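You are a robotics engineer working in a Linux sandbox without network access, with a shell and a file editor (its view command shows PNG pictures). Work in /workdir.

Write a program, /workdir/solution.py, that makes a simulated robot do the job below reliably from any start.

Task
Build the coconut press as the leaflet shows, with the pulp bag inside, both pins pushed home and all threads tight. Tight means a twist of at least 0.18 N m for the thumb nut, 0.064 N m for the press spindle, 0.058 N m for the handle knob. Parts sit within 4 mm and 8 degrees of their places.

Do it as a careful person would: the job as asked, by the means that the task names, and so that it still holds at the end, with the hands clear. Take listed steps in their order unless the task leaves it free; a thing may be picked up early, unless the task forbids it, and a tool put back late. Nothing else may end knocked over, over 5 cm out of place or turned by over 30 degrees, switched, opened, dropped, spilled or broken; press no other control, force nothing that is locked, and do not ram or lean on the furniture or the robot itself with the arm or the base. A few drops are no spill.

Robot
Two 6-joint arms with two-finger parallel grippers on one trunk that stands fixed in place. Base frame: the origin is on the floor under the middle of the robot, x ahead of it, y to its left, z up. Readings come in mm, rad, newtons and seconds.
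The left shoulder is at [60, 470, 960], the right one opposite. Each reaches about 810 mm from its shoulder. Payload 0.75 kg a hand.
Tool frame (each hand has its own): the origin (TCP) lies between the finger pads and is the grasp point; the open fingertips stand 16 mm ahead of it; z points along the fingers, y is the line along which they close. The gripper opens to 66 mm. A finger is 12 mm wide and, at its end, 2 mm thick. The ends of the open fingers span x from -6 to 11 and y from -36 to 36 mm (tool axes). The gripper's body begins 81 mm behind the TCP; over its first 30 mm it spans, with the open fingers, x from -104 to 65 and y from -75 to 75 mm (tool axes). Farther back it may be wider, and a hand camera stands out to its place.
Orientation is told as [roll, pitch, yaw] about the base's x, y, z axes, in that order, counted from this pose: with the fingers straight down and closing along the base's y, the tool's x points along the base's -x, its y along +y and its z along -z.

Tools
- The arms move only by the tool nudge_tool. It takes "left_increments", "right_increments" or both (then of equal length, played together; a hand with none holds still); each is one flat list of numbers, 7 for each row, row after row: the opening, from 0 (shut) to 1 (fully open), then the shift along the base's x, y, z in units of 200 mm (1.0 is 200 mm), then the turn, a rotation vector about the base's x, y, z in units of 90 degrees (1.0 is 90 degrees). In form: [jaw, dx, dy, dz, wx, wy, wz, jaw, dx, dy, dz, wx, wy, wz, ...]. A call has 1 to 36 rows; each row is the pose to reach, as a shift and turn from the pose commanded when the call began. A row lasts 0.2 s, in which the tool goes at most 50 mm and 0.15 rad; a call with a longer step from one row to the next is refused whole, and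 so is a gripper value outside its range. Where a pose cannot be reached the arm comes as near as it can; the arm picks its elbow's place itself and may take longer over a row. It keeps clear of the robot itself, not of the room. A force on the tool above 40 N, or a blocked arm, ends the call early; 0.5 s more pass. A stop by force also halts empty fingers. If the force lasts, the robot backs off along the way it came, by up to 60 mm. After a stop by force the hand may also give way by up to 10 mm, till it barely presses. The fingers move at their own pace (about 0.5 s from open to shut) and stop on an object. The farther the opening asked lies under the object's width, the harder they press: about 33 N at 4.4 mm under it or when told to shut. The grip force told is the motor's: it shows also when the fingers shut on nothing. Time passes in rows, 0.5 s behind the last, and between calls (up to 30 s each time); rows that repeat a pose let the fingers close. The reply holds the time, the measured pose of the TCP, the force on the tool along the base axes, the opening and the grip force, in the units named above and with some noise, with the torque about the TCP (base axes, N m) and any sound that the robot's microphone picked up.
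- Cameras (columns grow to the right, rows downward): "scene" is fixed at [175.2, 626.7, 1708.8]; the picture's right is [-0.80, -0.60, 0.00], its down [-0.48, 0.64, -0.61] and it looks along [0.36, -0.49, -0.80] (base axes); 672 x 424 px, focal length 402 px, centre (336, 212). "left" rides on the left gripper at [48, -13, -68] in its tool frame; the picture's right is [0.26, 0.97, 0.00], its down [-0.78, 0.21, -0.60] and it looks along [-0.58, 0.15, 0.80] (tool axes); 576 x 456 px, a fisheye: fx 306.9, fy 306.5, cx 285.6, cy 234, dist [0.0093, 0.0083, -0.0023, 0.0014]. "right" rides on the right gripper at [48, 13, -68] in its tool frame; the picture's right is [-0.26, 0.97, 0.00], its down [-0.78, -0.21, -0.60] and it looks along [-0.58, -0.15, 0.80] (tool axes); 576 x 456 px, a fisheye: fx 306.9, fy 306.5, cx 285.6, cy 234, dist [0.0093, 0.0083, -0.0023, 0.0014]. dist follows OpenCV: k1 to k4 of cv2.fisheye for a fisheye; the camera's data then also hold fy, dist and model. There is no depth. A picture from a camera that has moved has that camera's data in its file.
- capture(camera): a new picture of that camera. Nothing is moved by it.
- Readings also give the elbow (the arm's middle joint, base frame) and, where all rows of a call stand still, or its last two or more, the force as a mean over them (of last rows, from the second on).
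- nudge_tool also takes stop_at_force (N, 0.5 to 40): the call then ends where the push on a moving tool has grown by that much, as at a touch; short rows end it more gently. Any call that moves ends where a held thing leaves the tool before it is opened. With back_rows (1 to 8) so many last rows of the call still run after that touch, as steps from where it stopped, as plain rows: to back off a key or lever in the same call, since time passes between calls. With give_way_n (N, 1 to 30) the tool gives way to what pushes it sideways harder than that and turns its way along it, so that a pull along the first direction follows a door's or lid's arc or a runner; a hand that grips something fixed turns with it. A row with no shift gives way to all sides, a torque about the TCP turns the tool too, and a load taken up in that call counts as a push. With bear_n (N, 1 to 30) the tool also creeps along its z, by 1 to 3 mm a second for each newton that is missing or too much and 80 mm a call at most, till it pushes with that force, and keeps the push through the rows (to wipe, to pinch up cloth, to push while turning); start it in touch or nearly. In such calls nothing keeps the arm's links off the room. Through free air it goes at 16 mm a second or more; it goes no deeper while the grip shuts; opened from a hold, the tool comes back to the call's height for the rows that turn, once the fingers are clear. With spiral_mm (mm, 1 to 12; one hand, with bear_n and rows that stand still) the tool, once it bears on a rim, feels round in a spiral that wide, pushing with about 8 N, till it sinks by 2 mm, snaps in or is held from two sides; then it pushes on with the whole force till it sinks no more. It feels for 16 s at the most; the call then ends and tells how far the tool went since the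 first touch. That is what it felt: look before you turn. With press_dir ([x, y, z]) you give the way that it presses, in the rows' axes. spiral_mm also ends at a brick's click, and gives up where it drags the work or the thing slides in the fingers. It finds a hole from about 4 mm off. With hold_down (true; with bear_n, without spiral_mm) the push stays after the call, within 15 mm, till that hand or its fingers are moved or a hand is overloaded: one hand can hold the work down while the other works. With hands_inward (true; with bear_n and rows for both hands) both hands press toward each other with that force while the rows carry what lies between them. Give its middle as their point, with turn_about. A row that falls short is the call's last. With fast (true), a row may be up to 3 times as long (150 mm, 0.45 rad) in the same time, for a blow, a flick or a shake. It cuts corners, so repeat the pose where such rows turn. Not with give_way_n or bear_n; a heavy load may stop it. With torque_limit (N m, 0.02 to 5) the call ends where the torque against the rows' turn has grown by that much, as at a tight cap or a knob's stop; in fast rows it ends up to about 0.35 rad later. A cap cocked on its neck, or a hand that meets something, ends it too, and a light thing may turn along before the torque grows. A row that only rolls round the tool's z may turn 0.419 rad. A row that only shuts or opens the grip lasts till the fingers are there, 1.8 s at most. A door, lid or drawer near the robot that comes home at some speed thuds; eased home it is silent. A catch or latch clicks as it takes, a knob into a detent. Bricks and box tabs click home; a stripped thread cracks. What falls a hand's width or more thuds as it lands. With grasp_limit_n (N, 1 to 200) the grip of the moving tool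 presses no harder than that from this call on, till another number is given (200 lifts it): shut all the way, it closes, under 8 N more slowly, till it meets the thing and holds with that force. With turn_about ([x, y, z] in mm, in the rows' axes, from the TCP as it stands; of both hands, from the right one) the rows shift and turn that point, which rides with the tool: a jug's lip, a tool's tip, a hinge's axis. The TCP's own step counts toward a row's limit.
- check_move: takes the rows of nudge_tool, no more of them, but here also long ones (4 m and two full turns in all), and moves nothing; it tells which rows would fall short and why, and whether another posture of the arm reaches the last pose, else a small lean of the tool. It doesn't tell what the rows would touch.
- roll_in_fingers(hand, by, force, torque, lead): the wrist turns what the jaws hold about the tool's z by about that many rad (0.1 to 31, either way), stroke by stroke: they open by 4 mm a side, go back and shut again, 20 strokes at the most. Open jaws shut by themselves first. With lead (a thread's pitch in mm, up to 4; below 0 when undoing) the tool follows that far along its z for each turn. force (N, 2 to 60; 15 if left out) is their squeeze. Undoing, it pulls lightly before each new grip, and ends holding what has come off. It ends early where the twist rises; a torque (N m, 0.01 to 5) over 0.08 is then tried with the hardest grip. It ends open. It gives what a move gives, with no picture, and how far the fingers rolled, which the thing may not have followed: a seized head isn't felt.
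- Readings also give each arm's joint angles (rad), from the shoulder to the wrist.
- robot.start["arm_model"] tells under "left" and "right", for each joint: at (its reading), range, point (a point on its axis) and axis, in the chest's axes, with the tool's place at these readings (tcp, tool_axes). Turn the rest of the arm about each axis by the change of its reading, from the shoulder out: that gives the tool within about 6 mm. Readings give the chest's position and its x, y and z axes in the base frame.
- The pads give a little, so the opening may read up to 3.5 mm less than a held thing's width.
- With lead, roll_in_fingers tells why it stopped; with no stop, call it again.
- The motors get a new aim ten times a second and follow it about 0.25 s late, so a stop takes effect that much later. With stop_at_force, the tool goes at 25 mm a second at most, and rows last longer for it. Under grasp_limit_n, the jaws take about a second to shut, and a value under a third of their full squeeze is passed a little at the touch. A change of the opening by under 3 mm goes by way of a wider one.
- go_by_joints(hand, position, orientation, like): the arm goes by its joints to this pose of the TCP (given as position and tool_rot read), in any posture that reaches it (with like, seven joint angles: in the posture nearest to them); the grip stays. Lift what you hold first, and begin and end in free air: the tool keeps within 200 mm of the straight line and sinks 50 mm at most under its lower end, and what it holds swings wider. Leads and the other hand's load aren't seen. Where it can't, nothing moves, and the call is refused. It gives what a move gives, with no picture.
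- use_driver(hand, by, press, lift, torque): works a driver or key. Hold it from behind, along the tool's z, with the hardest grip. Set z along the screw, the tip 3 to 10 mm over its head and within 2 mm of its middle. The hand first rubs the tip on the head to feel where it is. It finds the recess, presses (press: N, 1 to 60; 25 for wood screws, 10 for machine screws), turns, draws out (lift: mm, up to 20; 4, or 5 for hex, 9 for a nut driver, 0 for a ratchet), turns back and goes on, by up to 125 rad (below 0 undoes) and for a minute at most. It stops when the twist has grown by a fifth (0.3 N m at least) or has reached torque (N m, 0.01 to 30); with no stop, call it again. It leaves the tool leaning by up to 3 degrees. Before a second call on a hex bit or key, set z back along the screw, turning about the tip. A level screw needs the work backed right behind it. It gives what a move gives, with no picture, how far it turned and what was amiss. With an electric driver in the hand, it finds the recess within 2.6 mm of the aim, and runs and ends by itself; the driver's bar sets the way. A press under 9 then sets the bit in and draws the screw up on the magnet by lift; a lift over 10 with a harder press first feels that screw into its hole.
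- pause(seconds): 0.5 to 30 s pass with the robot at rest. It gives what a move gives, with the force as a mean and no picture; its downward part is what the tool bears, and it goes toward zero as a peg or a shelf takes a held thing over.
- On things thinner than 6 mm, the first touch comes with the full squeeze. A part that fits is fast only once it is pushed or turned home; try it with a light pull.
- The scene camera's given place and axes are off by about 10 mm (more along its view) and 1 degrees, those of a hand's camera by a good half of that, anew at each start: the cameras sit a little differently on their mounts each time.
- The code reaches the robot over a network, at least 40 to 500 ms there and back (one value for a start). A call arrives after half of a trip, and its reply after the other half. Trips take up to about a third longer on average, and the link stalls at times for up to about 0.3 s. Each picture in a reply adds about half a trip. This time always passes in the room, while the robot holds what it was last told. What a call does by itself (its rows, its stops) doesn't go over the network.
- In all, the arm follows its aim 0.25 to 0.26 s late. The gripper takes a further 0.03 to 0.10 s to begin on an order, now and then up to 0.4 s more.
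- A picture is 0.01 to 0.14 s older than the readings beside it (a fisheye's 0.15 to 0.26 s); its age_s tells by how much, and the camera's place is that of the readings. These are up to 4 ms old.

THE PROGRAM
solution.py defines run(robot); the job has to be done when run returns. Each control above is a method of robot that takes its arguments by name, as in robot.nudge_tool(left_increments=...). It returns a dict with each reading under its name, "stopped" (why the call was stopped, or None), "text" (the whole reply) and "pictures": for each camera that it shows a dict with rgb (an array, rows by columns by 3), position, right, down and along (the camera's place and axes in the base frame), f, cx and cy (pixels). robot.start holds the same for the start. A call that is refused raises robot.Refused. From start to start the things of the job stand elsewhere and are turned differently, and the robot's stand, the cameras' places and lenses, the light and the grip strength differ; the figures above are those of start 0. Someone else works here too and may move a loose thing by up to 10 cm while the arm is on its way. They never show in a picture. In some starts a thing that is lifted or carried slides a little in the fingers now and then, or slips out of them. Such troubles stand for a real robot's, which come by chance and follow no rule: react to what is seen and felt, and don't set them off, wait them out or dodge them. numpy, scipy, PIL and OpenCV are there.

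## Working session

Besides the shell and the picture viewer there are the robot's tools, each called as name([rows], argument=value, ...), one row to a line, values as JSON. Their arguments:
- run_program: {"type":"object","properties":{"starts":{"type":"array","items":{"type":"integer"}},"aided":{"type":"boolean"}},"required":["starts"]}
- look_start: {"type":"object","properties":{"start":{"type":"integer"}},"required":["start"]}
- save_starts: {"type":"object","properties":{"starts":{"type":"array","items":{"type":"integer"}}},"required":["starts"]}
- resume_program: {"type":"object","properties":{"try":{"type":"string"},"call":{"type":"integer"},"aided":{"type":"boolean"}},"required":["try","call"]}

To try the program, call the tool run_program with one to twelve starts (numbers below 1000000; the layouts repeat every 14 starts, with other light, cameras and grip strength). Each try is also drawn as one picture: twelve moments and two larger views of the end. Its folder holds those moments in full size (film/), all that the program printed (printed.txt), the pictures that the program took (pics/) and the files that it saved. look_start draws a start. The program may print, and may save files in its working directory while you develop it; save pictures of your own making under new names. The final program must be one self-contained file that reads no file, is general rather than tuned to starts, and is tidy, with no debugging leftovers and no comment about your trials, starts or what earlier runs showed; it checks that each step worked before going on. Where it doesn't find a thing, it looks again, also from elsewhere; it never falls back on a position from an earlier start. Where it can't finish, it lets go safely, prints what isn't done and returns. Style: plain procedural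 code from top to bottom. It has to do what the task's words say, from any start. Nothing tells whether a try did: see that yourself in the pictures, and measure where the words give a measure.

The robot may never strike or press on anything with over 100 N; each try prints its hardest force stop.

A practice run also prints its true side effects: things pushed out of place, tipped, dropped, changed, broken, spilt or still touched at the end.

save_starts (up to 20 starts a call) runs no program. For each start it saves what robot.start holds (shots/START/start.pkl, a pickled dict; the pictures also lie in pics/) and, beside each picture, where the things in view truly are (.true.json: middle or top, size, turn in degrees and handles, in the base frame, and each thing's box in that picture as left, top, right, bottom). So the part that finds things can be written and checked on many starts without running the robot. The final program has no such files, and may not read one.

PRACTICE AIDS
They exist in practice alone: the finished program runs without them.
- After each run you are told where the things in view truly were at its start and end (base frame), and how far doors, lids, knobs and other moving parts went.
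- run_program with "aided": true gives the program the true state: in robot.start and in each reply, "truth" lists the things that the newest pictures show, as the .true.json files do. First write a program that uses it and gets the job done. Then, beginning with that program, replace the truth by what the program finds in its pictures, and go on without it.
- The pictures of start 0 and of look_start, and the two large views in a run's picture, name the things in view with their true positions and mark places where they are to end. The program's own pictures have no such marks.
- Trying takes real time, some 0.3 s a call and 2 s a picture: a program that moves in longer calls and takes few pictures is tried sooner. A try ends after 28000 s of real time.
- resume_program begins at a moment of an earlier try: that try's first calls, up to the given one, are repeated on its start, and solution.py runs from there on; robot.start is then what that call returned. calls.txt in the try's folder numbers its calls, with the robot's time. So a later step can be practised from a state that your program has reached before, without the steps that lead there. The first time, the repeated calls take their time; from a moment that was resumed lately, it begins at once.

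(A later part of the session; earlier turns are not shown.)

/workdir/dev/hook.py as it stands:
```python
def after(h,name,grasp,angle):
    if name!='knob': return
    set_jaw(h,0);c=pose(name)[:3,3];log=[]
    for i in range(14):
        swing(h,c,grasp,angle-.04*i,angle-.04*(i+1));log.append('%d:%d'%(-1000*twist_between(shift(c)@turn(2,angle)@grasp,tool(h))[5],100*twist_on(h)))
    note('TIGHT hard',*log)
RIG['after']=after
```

```bash
cd /workdir; rm -f dev/hook.py; wc -l src/*.py; cat src/a_core.py src/c_see.py
```

```text
   262 src/a_core.py
   130 src/b_shapes.py
   339 src/c_see.py
   161 src/d_find.py
   223 src/e_move.py
   191 src/f_survey.py
   235 src/g_hold.py
   148 src/h_fit.py
   373 src/i_build.py
  2062 total
"""Build the coconut press with two arms, guided by the two hand cameras.

Lengths are in mm, angles in rad, poses are 4 x 4 matrices. The arms are read with an error of some degrees, so one
Kalman filter keeps the errors of both arms and the poses of all parts, fed by fitting edge models to the pictures.
"""
import cv2
import numpy as np
from scipy.spatial.transform import Rotation

HANDS = ('left', 'right')
OTHER = {'left': 'right', 'right': 'left'}
SIDE = {'left': -1, 'right': 1}
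SHOULDER = {'left': np.array([60., 470, 960]), 'right': np.array([60., -470, 960])}
ELBOW_OFFSET, LINK, WRIST_TO_TCP, FULL_OPEN = 59.55, 300., 199.74, 66.
JOINT_LOW = np.array([-0.9, -1.3, 0.2, -2.3, 0.22, -2.9])
JOINT_HIGH = np.array([1.7, 1.21, 2.85, 2.3, 2.08, 2.9])
JOINT_STIFFNESS = np.array([200., 265, 227, 78, 37, 10.4]) * 1000
JOINT_PLAY = np.array([2., 1.6, 2, 3, 3, 4]) / 1000
JOINT_FRICTION = np.array([2.4, 6.5, 6, 2.4, 3.2, 2.8]) / 1000
SAG = np.array([[0, 54, 0, 0, 0, 0], [0, 46.5, 18.5, 0, 0, 0], [0, 22, 9, 41, 23.5, 0]]) / 1e6
LEARN_LIMIT = np.array([[1, 6, 3, 1, 1, 1], [1.5, 6, 3, 1, 1, 1]]) / 1000
REACH = 597.
PAD = np.array([3., 0, 9])
TABLE = 740.
DEG = np.pi / 180
UP = np.array([0., 0, 1])
inv, norm = np.linalg.inv, np.linalg.norm

RIG = {}
ARM = {}
PART = {}
FILTER = {}


class Failed(Exception):
    """A step did not work."""


def note(*words, seen=None):  #DEV
    pass  #DEV


# ---------------------------------------------------------------- poses and kinematics

def shift(v):
    v = np.asarray(v, float)
    T = np.tile(np.eye(4), v.shape[:-1] + (1, 1))
    T[..., :3, 3] = v
    return T


def turn(axis, angle):
    angle = np.asarray(angle, float)
    T = np.tile(np.eye(4), angle.shape + (1, 1))
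    i, j = (axis + 1) % 3, (axis + 2) % 3
    T[..., i, i] = T[..., j, j] = np.cos(angle)
    T[..., j, i] = np.sin(angle)
    T[..., i, j] = -T[..., j, i]
    return T


def spin(vector):
    T = np.eye(4)
    T[:3, :3] = cv2.Rodrigues(np.array(vector, float))[0]
    return T


def apply(T, points):
    """Points (n x 3) carried by one pose or by a stack of poses."""
    return points @ np.swapaxes(T[..., :3, :3], -1, -2) + T[..., None, :3, 3]


def at(T, point):
    return T[..., :3, :3] @ np.asarray(point, float) + T[..., :3, 3]


def twisted(T, twist):
    """The pose shifted by twist[:3] and turned about its own origin by twist[3:]."""
    out = spin(twist[3:]) @ T
    out[:3, 3] = T[:3, 3] + twist[:3]
    return out


def twist_between(A, B):
    return np.r_[B[:3, 3] - A[:3, 3], Rotation.from_matrix(B[:3, :3] @ A[:3, :3].T).as_rotvec()]


def lever(offset):
    """Matrix that turns a twist about one point into the same twist about a point that far off."""
    M = np.eye(6)
    M[:3, 3:] = np.cross(np.eye(3), offset).T
    return M


def tool_pose(point, heading, tilt, roll=0.):
    """Fingers down, then leant by tilt so that they point toward heading."""
    return shift(point) @ turn(2, heading) @ turn(1, -np.asarray(tilt)) @ turn(2, roll) @ turn(1, np.pi)


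def frames(h, q):
    """The frames of the six joints and of the tool."""
    s = SIDE[h]
    out = [shift(SHOULDER[h]) @ turn(2, s * q[..., 0])]
    out.append(out[-1] @ turn(1, q[..., 1]))
    out.append(out[-1] @ shift((ELBOW_OFFSET, 0, LINK)) @ turn(1, q[..., 2] - np.pi / 2))
    out.append(out[-1] @ shift((LINK, 0, 0)) @ turn(0, s * q[..., 3]))
    out.append(out[-1] @ turn(1, q[..., 4]))
    out.append(out[-1] @ turn(0, s * q[..., 5]))
    out.append(out[-1] @ shift((WRIST_TO_TCP, 0, 0)) @ turn(1, np.pi / 2))
    return out


def forward(h, q):
    return frames(h, q)[6]


def inverse(h, T):
    """Joint angles for tool poses, and how far the wrist then is from the shoulder."""
    wrist = T[..., :3, 3] - WRIST_TO_TCP * T[..., :3, 2] - SHOULDER[h]
    far, upper, crook = norm(wrist, axis=-1), np.hypot(ELBOW_OFFSET, LINK), np.arctan2(ELBOW_OFFSET, LINK)
    waist = np.arctan2(wrist[..., 1], wrist[..., 0])
    bend = np.arccos(np.clip((far ** 2 - upper ** 2 - LINK ** 2) / (2 * upper * LINK), -1, 1))
    shoulder = np.arccos(wrist[..., 2] / far) - np.arctan2(LINK * np.sin(bend), upper + LINK * np.cos(bend)) - crook
    M = turn(1, np.pi / 2 - shoulder - bend - crook) @ turn(2, -waist) @ T @ turn(1, -np.pi / 2)
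    s = SIDE[h]
    return np.stack([s * waist, shoulder, bend + crook, s * np.arctan2(M[..., 1, 0], -M[..., 2, 0]),
                     np.arccos(np.clip(M[..., 0, 0], -1, 1)), s * np.arctan2(M[..., 0, 1], M[..., 0, 2])], -1), far


def jacobian(h, q, point):
    """Twist of the hand about the point, per joint angle."""
    F = frames(h, q)
    s = SIDE[h]
    axes = np.array([s * F[0][:3, 2], F[1][:3, 1], F[2][:3, 1], s * F[3][:3, 0], F[4][:3, 1], s * F[5][:3, 0]])
    return np.r_[np.cross(axes, point - np.array([T[:3, 3] for T in F[:6]])).T, axes.T]


# ---------------------------------------------------------------- talking to the robot

def take_reply(reply):
    """Keep a reply; the coarse joint readings are refined by the finer reading of the tool's pose."""
    RIG['reply'] = reply
    for h in HANDS:
        q = np.delete(reply[h + '_joint angles'], 2)
        read = shift(reply[h + '_position']) @ turn(1, np.pi)
        read[:3, :3] = Rotation.from_euler('xyz', reply[h + '_tool_rot']).as_matrix() @ read[:3, :3]
        T = forward(h, q)
        weight = np.repeat([10., 2000], 3)
        rows = np.r_[jacobian(h, q, T[:3, 3]) * weight[:, None], 1600 * np.eye(6)]
        q = q + np.linalg.lstsq(rows, np.r_[twist_between(T, read) * weight, np.zeros(6)], rcond=None)[0]
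        ARM[h].update(read=q, width=reply[h + '_width'])


def joint_error(h):
    """What the true joint angles have beyond their readings."""
    x = FILTER['x'][ARM[h]['slot']]
    return x[6:12] + x[12:]


def joints(h):
    return ARM[h]['read'] + joint_error(h)


def tool(h):
    return forward(h, joints(h))


def lead(h, q, way):
    """How far the command must be ahead of joints that move in the given directions, against sag and friction."""
    F = frames(h, q)
    arms = np.diff([jacobian(h, q, F[k][:3, 3])[2] for k in (2, 3, 6)], axis=0, prepend=0)
    sag = (SAG * arms).sum(0) + ARM[h]['load'] * arms.sum(0) / JOINT_STIFFNESS
    friction = JOINT_FRICTION + (0, 0.53 * abs(sag[1]), 0, 0, 0, 0)
    learnt = ARM[h]['learnt']
    return learnt[0] + sag + way * (friction + learnt[1])


def renew_command(h, rise=0.):
    """Rows count from the last command, which is not read back: replace it by one that is known exactly."""
    q = ARM[h]['read']
    T = shift(rise * UP) @ forward(h, q + lead(h, q, 0))
    angles = Rotation.from_matrix((T @ turn(1, np.pi))[:3, :3]).as_euler('xyz')
    try:
        take_reply(RIG['robot'].go_by_joints(hand=h, position=T[:3, 3].tolist(), orientation=angles.tolist()))
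    except RIG['robot'].Refused:
        note('REFUSED renew')  #DEV
        T = forward(h, q)
    ARM[h]['command'] = T


def play(h, commands, **limits):
    """Send joint commands, one a row. Tells whether they ran to their end."""
    arm = ARM[h]
    poses = [arm['command']]
    for T in forward(h, np.array(commands)):
        last, gap = poses[-1], twist_between(poses[-1], T)
        count = int(max(norm(gap[:3]) / 49, norm(gap[3:]) / 0.148)) + 1
        poses += [twisted(last, gap * (i + 1) / count) for i in range(count)]
    for first in range(1, len(poses), 36):
        batch = poses[first:first + 36]
        rows = [np.r_[arm['jaw'] / FULL_OPEN, twist_between(arm['command'], T) / np.repeat([200, np.pi / 2], 3)]
                for T in batch]
        take_reply(RIG['robot'].nudge_tool(**{h + '_increments': np.ravel(rows).tolist()}, **limits))
        arm['command'] = batch[-1]
        if RIG['reply']['stopped'] or 'out of reach' in RIG['reply']['text']:
            note('STOPPED', RIG['reply']['stopped'], [l for l in RIG['reply']['text'].split('\n') if 'reach' in l])  #DEV
            slipped = held(h) and 'left the tool' in str(RIG['reply']['stopped'])
            renew_command(h)
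            if slipped:
                lose(held(h))
            return False
    return True


def send(h, path, rate=0., **limits):
    """Go through true joint angles, one a row, and end with no strain on the joints."""
    arm = ARM[h]
    path = np.vstack([arm['read'], path - joint_error(h)])
    ways = [np.zeros(6)]
    for step in np.diff(path, axis=0):
        ways.append(np.clip(ways[-1] + step / 0.0008, -1, 1))
    commands = [q + lead(h, q, way) for q, way in zip(path, ways[1:2] + ways[1:])]
    if not play(h, commands + [commands[-1], path[-1] + lead(h, path[-1], 0)], **limits):
        return False
    miss = rate * np.clip(path[-1] - arm['read'], -0.008, 0.008) * (np.abs(ways[-1]) > 0.99)
    arm['learnt'] = np.clip(arm['learnt'] + np.array([miss, miss * ways[-1]]) / 2, -LEARN_LIMIT, LEARN_LIMIT)
    return True


def joint_line(h, start, end, pace=1.):
    """Joint angles from start to end, one a row, easing in and out."""
    probe = forward(h, np.linspace(start, end, 9))
    steps = np.array([twist_between(A, B) for A, B in zip(probe, probe[1:])])
    rows = 8 * max(norm(steps[:, :3], axis=1).max() / 44, norm(steps[:, 3:], axis=1).max() / 0.138) / pace
    weights = np.r_[0.5, np.ones(int(rows)), 0.5, 0.15]
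    return start + np.outer(np.cumsum(weights) / weights.sum(), end - start)


def set_jaw(h, opening, force=200):
    """Open or shut the fingers; the arm keeps its command."""
    if opening and ARM[h]['jaw'] == min(opening, FULL_OPEN):
        return
    ARM[h]['jaw'] = min(opening, FULL_OPEN)
    rows = [ARM[h]['jaw'] / FULL_OPEN, 0, 0, 0, 0, 0, 0] * 2
    take_reply(RIG['robot'].nudge_tool(**{h + '_increments': rows}, grasp_limit_n=force))


def start_up(robot):
    """Set up the state, and give each arm a command that is known exactly."""
    cv2.setNumThreads(1)
    RIG.update(robot=robot, random=np.random.default_rng(0))
    PART.clear()
    spread = np.tile(np.r_[4, 4, 6, [0.01] * 3, [0.014] * 3, [0.04] * 3, JOINT_PLAY], 2)
    FILTER.update(x=np.zeros(36), cov=np.diag(spread ** 2))
    for k, h in enumerate(HANDS):
        ARM[h] = dict(slot=np.arange(18) + 18 * k, jaw=FULL_OPEN, learnt=np.zeros((2, 6)), seen_from=np.zeros(6),
                      gain=np.ones(3), load=0.)
    take_reply(robot.start)
    for h in HANDS:
        renew_command(h, 3)


# ---------------------------------------------------------------- what is known, and how pictures improve it

LOOSE = np.array([2, 2, 2, 0.06, 0.06, 0.06])
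FLAT = np.array([1, 1, 0.01, 2e-5, 2e-5, 0.006])


def put(name, T, spread, holder=None):
    """Note a part's pose (in the tool's frame if a hand holds it) and how unsure it is."""
    if name not in PART:
        count = len(FILTER['x'])
        FILTER.update(x=np.pad(FILTER['x'], (0, 6)), cov=np.pad(FILTER['cov'], (0, 6)))
        PART[name] = dict(slot=np.arange(count, count + 6), built=False, tries=0)
    part = PART[name]
    part.update(T=T, holder=holder, lost=False, doubt=False)
    FILTER['cov'][part['slot']] = FILTER['cov'][:, part['slot']] = 0
    loosen(name, spread)


def loosen(name, spread, pivot=None):
    part = PART[name]
    root = np.diag(spread) if pivot is None else lever(part['T'][:3, 3] - pivot) * spread
    FILTER['cov'][np.ix_(part['slot'], part['slot'])] += root @ root.T


def pose(name):
    part = PART[name]
    return tool(part['holder']) @ part['T'] if part['holder'] else part['T']


def shape_of(name):
    return SHAPES[name.split()[0]]


def camera_mount(h, error):
    along = np.array([-0.5765, -0.153 * SIDE[h], 0.8027])
    right = np.array([-0.256 * SIDE[h], 0.9666, 0])
    T = shift((47.7, 12.6 * SIDE[h], -68.1))
    T[:3, :3] = Rotation.from_matrix(np.c_[right, np.cross(along, right), along]).as_matrix()
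    return twisted(T, error)


def pixels(pic, points):
    """Where points of the room lie in a fisheye picture."""
    X = (points - pic['camera'][:3, 3]) @ pic['camera'][:3, :3]
    r = np.hypot(X[..., 0], X[..., 1]) + 1e-9
    angle = np.arctan2(r, X[..., 2])
    scale = angle * np.polyval([*pic['dist'][::-1], 1], angle * angle) / r
    return X[..., :2] * scale[..., None] * (pic['f'], pic['fy']) + (pic['cx'], pic['cy'])


def place_camera(pic):
    h = pic['hand']
    pic['tool'] = forward(h, pic['read'] + joint_error(h))
    pic['camera'] = pic['tool'] @ camera_mount(h, FILTER['x'][ARM[h]['slot'][:6]])


def attend(pic):
    """Turn to a picture: the joints' play is forgotten as far as the arm has moved since the last one."""
    arm = ARM[pic['hand']]
    slot = arm['slot'][12:]
    keep = 0.85 * np.exp(-norm(pic['read'] - arm['seen_from']) / 0.5)
    FILTER['x'][slot] *= keep
    FILTER['cov'][slot] *= keep
    FILTER['cov'][:, slot] *= keep
    FILTER['cov'][slot, slot] += (1 - keep ** 2) * JOINT_PLAY ** 2
    arm['seen_from'] = pic['read']
    place_camera(pic)
    clear = np.zeros(pic['rgb'].shape[:2], np.uint8)
    cv2.circle(clear, (int(pic['cx']), int(pic['cy'])), 315, 1, -1)
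    clear[:4] = clear[-4:] = clear[:, :4] = clear[:, -4:] = 0
    sections = [(16, -2, 8, 0, 2), (-10, -11, 13.2, 2, 13.3), (-36, -21, 19, 5, 24), (-42, -24, 25, 6, 27),
                (-50, -26, 27, 7, 29), (-58, -22, 22, 7, 29), (-70, -18, 18, 7, 29)]
    for s in (-1, 1):
        for pair in zip(sections, sections[1:]):
            corners = [(x, s * (pic['width'] / 2 + y), z) for z, *size in pair for x in size[:2]
                       for y in np.linspace(*size[2:], 4)]
            hull = cv2.convexHull(pixels(pic, apply(pic['tool'], np.array(corners))).round().astype(np.int32))
            cv2.fillConvexPoly(clear, hull, 0)
    pic['clear'] = cv2.erode(clear, np.ones((7, 7), np.uint8)) > 0


def balanced(rgb, gain):
    """The picture without its colour cast; what is overexposed stays white."""
    return np.minimum(cv2.transform(rgb, np.diag(gain)), np.uint8(255 * min(gain.min(), 1)))


def snap(h):
    """A new picture from a hand's camera."""
    pic = dict(RIG['robot'].capture(camera=h)['pictures'][h])
    T = shift(pic['position'])
    T[:3, :3] = Rotation.from_matrix(np.c_[pic['right'], pic['down'], pic['along']]).as_matrix()
    pic.update(hand=h, width=ARM[h]['width'], read=inverse(h, T @ inv(camera_mount(h, np.zeros(6))))[0],
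               rgb=balanced(cv2.GaussianBlur(np.asarray(pic['rgb'], np.uint8), (0, 0), 0.6), ARM[h]['gain']))
    ARM[h]['read'], pic['other arm'] = pic['read'], balls_now(OTHER[h])
    attend(pic)
    return pic


def shade(points, eye, solids, skin):
    """Which points the solids, less a skin, hide from the eye."""
    ray = eye - points
    ray = np.where(np.abs(ray) < 1e-9, 1e-9, ray)
    hidden = np.zeros(len(points), bool)

    def slab(axis, low, high):
        return np.sort([(low - points[:, axis]) / ray[:, axis], (high - points[:, axis]) / ray[:, axis]], axis=0)

    def cylinder(centre, radius):
        start = points[:, :2] - centre
        a, b = (ray[:, :2] ** 2).sum(1), (start * ray[:, :2]).sum(1)
        root = np.sqrt(np.maximum(b * b - a * ((start ** 2).sum(1) - radius ** 2), 0))
        return np.array([-b - root, root - b]) / a

    for is_round, x, y, a, b, z0, z1 in solids:
        spans = [cylinder((x, y), b - skin)] if is_round else [slab(0, x - a + skin, x + a - skin),
                                                               slab(1, y - b + skin, y + b - skin)]
        spans = np.array(spans + [slab(2, z0 + skin, z1 - skin)])
        enter, leave = spans[:, 0].max(0, initial=0), spans[:, 1].min(0, initial=1)
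        hit = leave > enter
        if is_round and a:
            bore = cylinder((x, y), a + skin)
            hit &= (enter < bore[0]) | (leave > bore[1])
        hidden |= hit
    return hidden


def in_sight(pic, name, T, local):
    """For points of a part: their places in the room and in the picture, and whether they can be seen."""
    eye, points = pic['camera'][:3, 3], apply(T, local)
    uv = pixels(pic, points)
    if name == 'fingers':
        return points, uv, np.all((uv > 8) & (uv < np.array(pic['clear'].shape[::-1]) - 8), axis=1)
    centres, radii = pic['other arm'][0][0] - eye, pic['other arm'][1]
    far = norm(points - eye, axis=1, keepdims=True)
    along = (points - eye) @ centres.T / far
    behind_arm = (along > 0) & (along < far) & ((centres ** 2).sum(1) - along ** 2 < (radii + 1) ** 2)
    seen = sample(pic['clear'], uv) & ~behind_arm.any(1)
    others = [(other, pose(other)) for other, part in PART.items() if other != name and not part['lost']]
    for other, U in [(name, T)] + others:
        if not seen.any():
            break
        sight, off = T[:3, 3] - eye, U[:3, 3] - eye
        apart = norm(off - sight * np.clip(off @ sight / (sight @ sight), 0, 1))
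        if apart < shape_of(other)['radius'] + shape_of(name)['radius']:
            start = points[seen] if other == name else points[seen] + (eye - points[seen]) * 0.015
            skin = -1.2 if other != name and PART[other]['holder'] == pic['hand'] else 0.25
            seen[seen] = ~shade(apply(inv(U), start), at(inv(U), eye), shape_of(other)['solids'], skin)
    return points, uv, seen


def sample(image, uv):
    return image[np.clip(uv[..., 1] + 0.5, 0, image.shape[0] - 1).astype(np.int32),
                 np.clip(uv[..., 0] + 0.5, 0, image.shape[1] - 1).astype(np.int32)]


def expected_edges(pic, name, T):
    """Visible edge samples: pixel, normal, pixel shift per twist of the part, and distance from the camera."""
    edges = finger_edges(pic['width']) if name == 'fingers' else shape_of(name)['edges']
    along, radius = edges[:, 3:6], edges[:, 6:]
    toward = at(inv(T), pic['camera'][:3, 3]) - edges[:, :3]
    toward -= along * (toward * along).sum(1, keepdims=True)
    far = norm(toward, axis=1, keepdims=True) + 1e-9
    sine = np.minimum(np.abs(radius) / far, 1)
    local = edges[:, :3] + (np.abs(radius) * sine * toward + radius * np.sqrt(1 - sine ** 2) * np.cross(along, toward)) / far
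    points, uv, seen = in_sight(pic, name, T, local)
    points, uv = points[seen], uv[seen]
    slope = np.stack([pixels(pic, points + 0.01 * axis) - uv for axis in np.eye(3)], -1) / 0.01
    tangent = np.einsum('nij,nj->ni', slope, along[seen] @ T[:3, :3].T)
    normal = tangent[:, ::-1] * (-1, 1) / (norm(tangent, axis=1, keepdims=True) + 1e-12)
    slope = np.concatenate([slope, np.cross((points - T[:3, 3])[:, None], slope)], -1)
    return uv, normal, slope, norm(points - pic['camera'][:3, 3], axis=1)


def grain(pic):
    """Edge direction at every pixel, as cosine and sine of twice its angle, scaled by how clear the edge is."""
    if 'grain' not in pic:
        image = cv2.GaussianBlur(np.log(pic['rgb'].astype(np.float32) + 25), (0, 0), 0.6)
        image = cv2.transform(image, 2 * np.eye(3) - 0.4)
        gx, gy = cv2.Sobel(image, -1, 1, 0, scale=1 / 8), cv2.Sobel(image, -1, 0, 1, scale=1 / 8)
        xx, xy, yy = [cv2.transform(a * b, np.ones((1, 3))) for a, b in ((gx, gx), (gx, gy), (gy, gy))]
        size = np.sqrt(xx + yy)
        field = cv2.merge([xx - yy, 2 * xy]) / (size * (size + 0.05) + 1e-9)[..., None]
        pic['grain'] = (127 * cv2.GaussianBlur(field, (0, 0), 1.2)).astype(np.int8)
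    return pic['grain']


def best_twist(pics, views, cov):
    """The twist, among all that are likely, that lays the edge samples best on the pictures' edges."""
    stride = sum(len(view[0]) for view in views) // 200 + 1
    views = [[column[::stride] for column in view] for view in views]
    root = np.linalg.cholesky(cov + 1e-12 * np.eye(6))
    across = np.vstack([np.einsum('na,nak->nk', normal, slope) for _, normal, slope, _ in views]) @ root
    _, size, axes = np.linalg.svd(across / np.sqrt(len(across)), full_matrices=False)
    step = 1.5
    while np.prod(2 * (2.8 * size // step) + 1) > 40000:
        step *= 1.1
    ticks = [np.arange(-n, n + 1) * step / (s + 1e-9) for s, n in zip(size, 2.8 * size // step)]
    grid = np.stack(np.meshgrid(*ticks), -1).reshape(-1, 6)
    grid = grid[(grid ** 2).sum(1) < 13]
    twists = (grid @ axes @ root.T).astype(np.float32)
    score = 0
    for pic, (uv, normal, slope, _) in zip(pics, views):
        moved = (twists @ slope.reshape(-1, 6).T.astype(np.float32)).reshape(len(twists), -1, 2) + np.float32(uv)
        wanted = np.c_[normal[:, 0] ** 2 - normal[:, 1] ** 2, 2 * normal.prod(1)].astype(np.float32)
        score = score + sample(grain(pic), moved).reshape(len(twists), -1) @ wanted.ravel()
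    return twists[np.argmax(score * (1 - 0.01 * (grid ** 2).sum(1)))].astype(float)


def edge_offsets(pic, uv, normal, window):
    """How far along each normal the nearest clear edge lies, and how clear it is (0 to 1)."""
    steps = np.arange(-int(2.5 * window) - 1, int(2.5 * window) + 1.1, 0.5)
    colour = 0
    for aside in (-1.5, 0, 1.5):
        grid = np.float32((uv + aside * normal[:, ::-1] * (-1, 1))[:, None] + steps[:, None] * normal[:, None])
        colour = colour + cv2.remap(pic['rgb'], grid, None, cv2.INTER_CUBIC, borderMode=cv2.BORDER_REPLICATE) / 3
    change = norm(colour[:, 2:] - colour[:, :-2], axis=2) / (colour.mean((1, 2))[:, None] + 25)
    before, here, after = change[:, :-2], change[:, 1:-1], change[:, 2:]
    peak = (here >= before) & (here > after) & (here > 0.02)
    offset = steps[2:-2] + 0.25 * peak * (before - after) / np.minimum(before - 2 * here + after, -1e-9)
    clarity = peak * here / (here + 0.06)
    best = np.arange(len(uv)), np.argmax(clarity * np.exp(-0.3 * (offset / window) ** 2), axis=1)
    return offset[best], clarity[best]


def fit(pics, name, T, cov):
    """Fit a part's edges to pictures. Gives its pose, the information on it, and the share of edges that matched."""
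    def look_at(U):
        pairs = [(pic, expected_edges(pic, name, U)) for pic in pics]
        return [pair for pair in pairs if len(pair[1][0]) >= 10]

    pairs = look_at(T)
    if not pairs:
        return T, None, 0.
    twist, prior = best_twist(*zip(*pairs), cov), inv(cov + 1e-12 * np.eye(6))
    for window in (3, 1.8, 1.2, 1):
        pairs = look_at(twisted(T, twist))
        if not pairs:
            return T, None, 0.
        columns = [(np.einsum('na,nak->nk', normal, slope), *edge_offsets(pic, uv, normal, window), far)
                   for pic, (uv, normal, slope, far) in pairs]
        rows, offset, clarity, far = [np.concatenate(column) for column in zip(*columns)]
        noise = np.hypot(0.6 * window, 50 / far)
        step = np.zeros(6)
        for _ in range(4):
            weight = 0.15 * clarity / (noise ** 2 + (offset - rows @ step) ** 2)
            information = rows.T @ (rows * weight[:, None])
            step = np.linalg.solve(information + prior, rows.T @ (weight * offset) - prior @ twist)
        twist = twist + step
    match = np.mean(np.minimum(2 * clarity, 1) * (np.abs(offset - rows @ step) < 1.4 * noise))
    return twisted(T, twist), information, match


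def measure(pic, name, hint=None):
    """Fit a part to a picture as far as the filter's doubt allows. Gives the match, and what the filter can learn."""
    h, cov = pic['hand'], FILTER['cov']
    holder = h if name == 'fingers' else PART[name]['holder']
    q = {h: pic['read'] + joint_error(h), OTHER[h]: joints(OTHER[h])}
    carrier = forward(holder, q[holder]) if holder else np.eye(4)
    T = carrier if name == 'fingers' else carrier @ PART[name]['T']
    J = np.zeros((6, len(cov)))
    J[:, ARM[h]['slot'][:6]] = -lever(T[:3, 3] - pic['camera'][:3, 3]) @ np.kron(np.eye(2), pic['tool'][:3, :3])
    J[:, ARM[h]['slot'][6:]] = -np.tile(jacobian(h, q[h], T[:3, 3]), 2)
    if holder:
        J[:, ARM[holder]['slot'][6:]] += np.tile(jacobian(holder, q[holder], T[:3, 3]), 2)
    if name != 'fingers':
        J[:, PART[name]['slot']] = np.kron(np.eye(2), carrier[:3, :3])
    expected = J @ cov @ J.T + np.diag(np.repeat([0.1, 0.0005], 3) ** 2)
    found, information, match = fit([pic], name, T if hint is None else pic['camera'] @ hint, expected)
    twist = twist_between(T, found)
    surprise = twist @ np.linalg.solve(expected, twist)
    note('  saw', name, match, 'chi %.0f' % surprise, twist[:3], twist[3:] / DEG, seen=(pic, name, found, match))  #DEV
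    if not match or surprise > 50:
        return 0., None, None
    gain = cov @ J.T @ inv(expected)
    return match, gain @ twist, cov - gain @ (expected - inv(inv(expected) + information)) @ gain.T


def learn(pic, change, cov):
    FILTER['cov'] = (cov + cov.T) / 2
    FILTER['x'][:36] += change[:36]
    for part in PART.values():
        part['T'] = twisted(part['T'], change[part['slot']])
    place_camera(pic)


def observe(pic, name, least=0.45, hint=None):
    """Correct the part's pose and the arms' errors by the newest picture. Tells whether the part was seen."""
    match, *lesson = measure(pic, name, hint)
    if match > least:
        learn(pic, *lesson)
    return match > least


def slacken(name, mm):
    """Allow for the part having moved by about so much; the base takes along what is built on it."""
    part, angle = PART[name], min(mm / shape_of(name)['radius'], mm / 40)
    if part['holder']:
        loosen(name, mm * np.array([1, 0.1, 1, 0.007, 0.03, 0.007]), PAD)
    elif name == 'base':
        root = np.zeros((len(FILTER['cov']), 6))
        for other in [part] + [other for other in PART.values() if other['built']]:
            root[other['slot']] = lever((other['T'] - part['T'])[:3, 3]) * mm * FLAT
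        FILTER['cov'] += root @ root.T
    else:
        loosen(name, (mm, mm, mm / 2, angle, angle, angle))


def spot(pic, name, *steps):
    """Look for a part that may have moved by about so many mm; a larger step must match clearly better."""
    before, best = FILTER['cov'], (LEAST if name == 'base' else 0.45,)
    for mm in steps:
        if best[0] < 0.72:
            FILTER['cov'] = before.copy()
            slacken(name, mm)
            found = measure(pic, name)
            if found[0] > best[0] + MARGIN * (mm > steps[0]):
                best = found
    FILTER['cov'] = before
    if best[1:]:
        learn(pic, *best[1:])
    return bool(best[1:])


LEAST, MARGIN, STEPS, TOUCH = 0.5, 0.1, (0.15, 1.2, 4), 0.7


def steadied(pic):
    """The new picture, with its camera's place corrected by the big things in it."""
    for name in ('fingers', 'rack', 'board'):
        observe(pic, name, 0.55)
    pic['base'] = not PART['base']['doubt'] and spot(pic, 'base', *STEPS)
    if PART['bar']['built'] and not PART['base']['doubt']:
        pic['base'] |= observe(pic, 'bar', 0.55)
    return pic


def sight(h):
    return steadied(snap(h))
```

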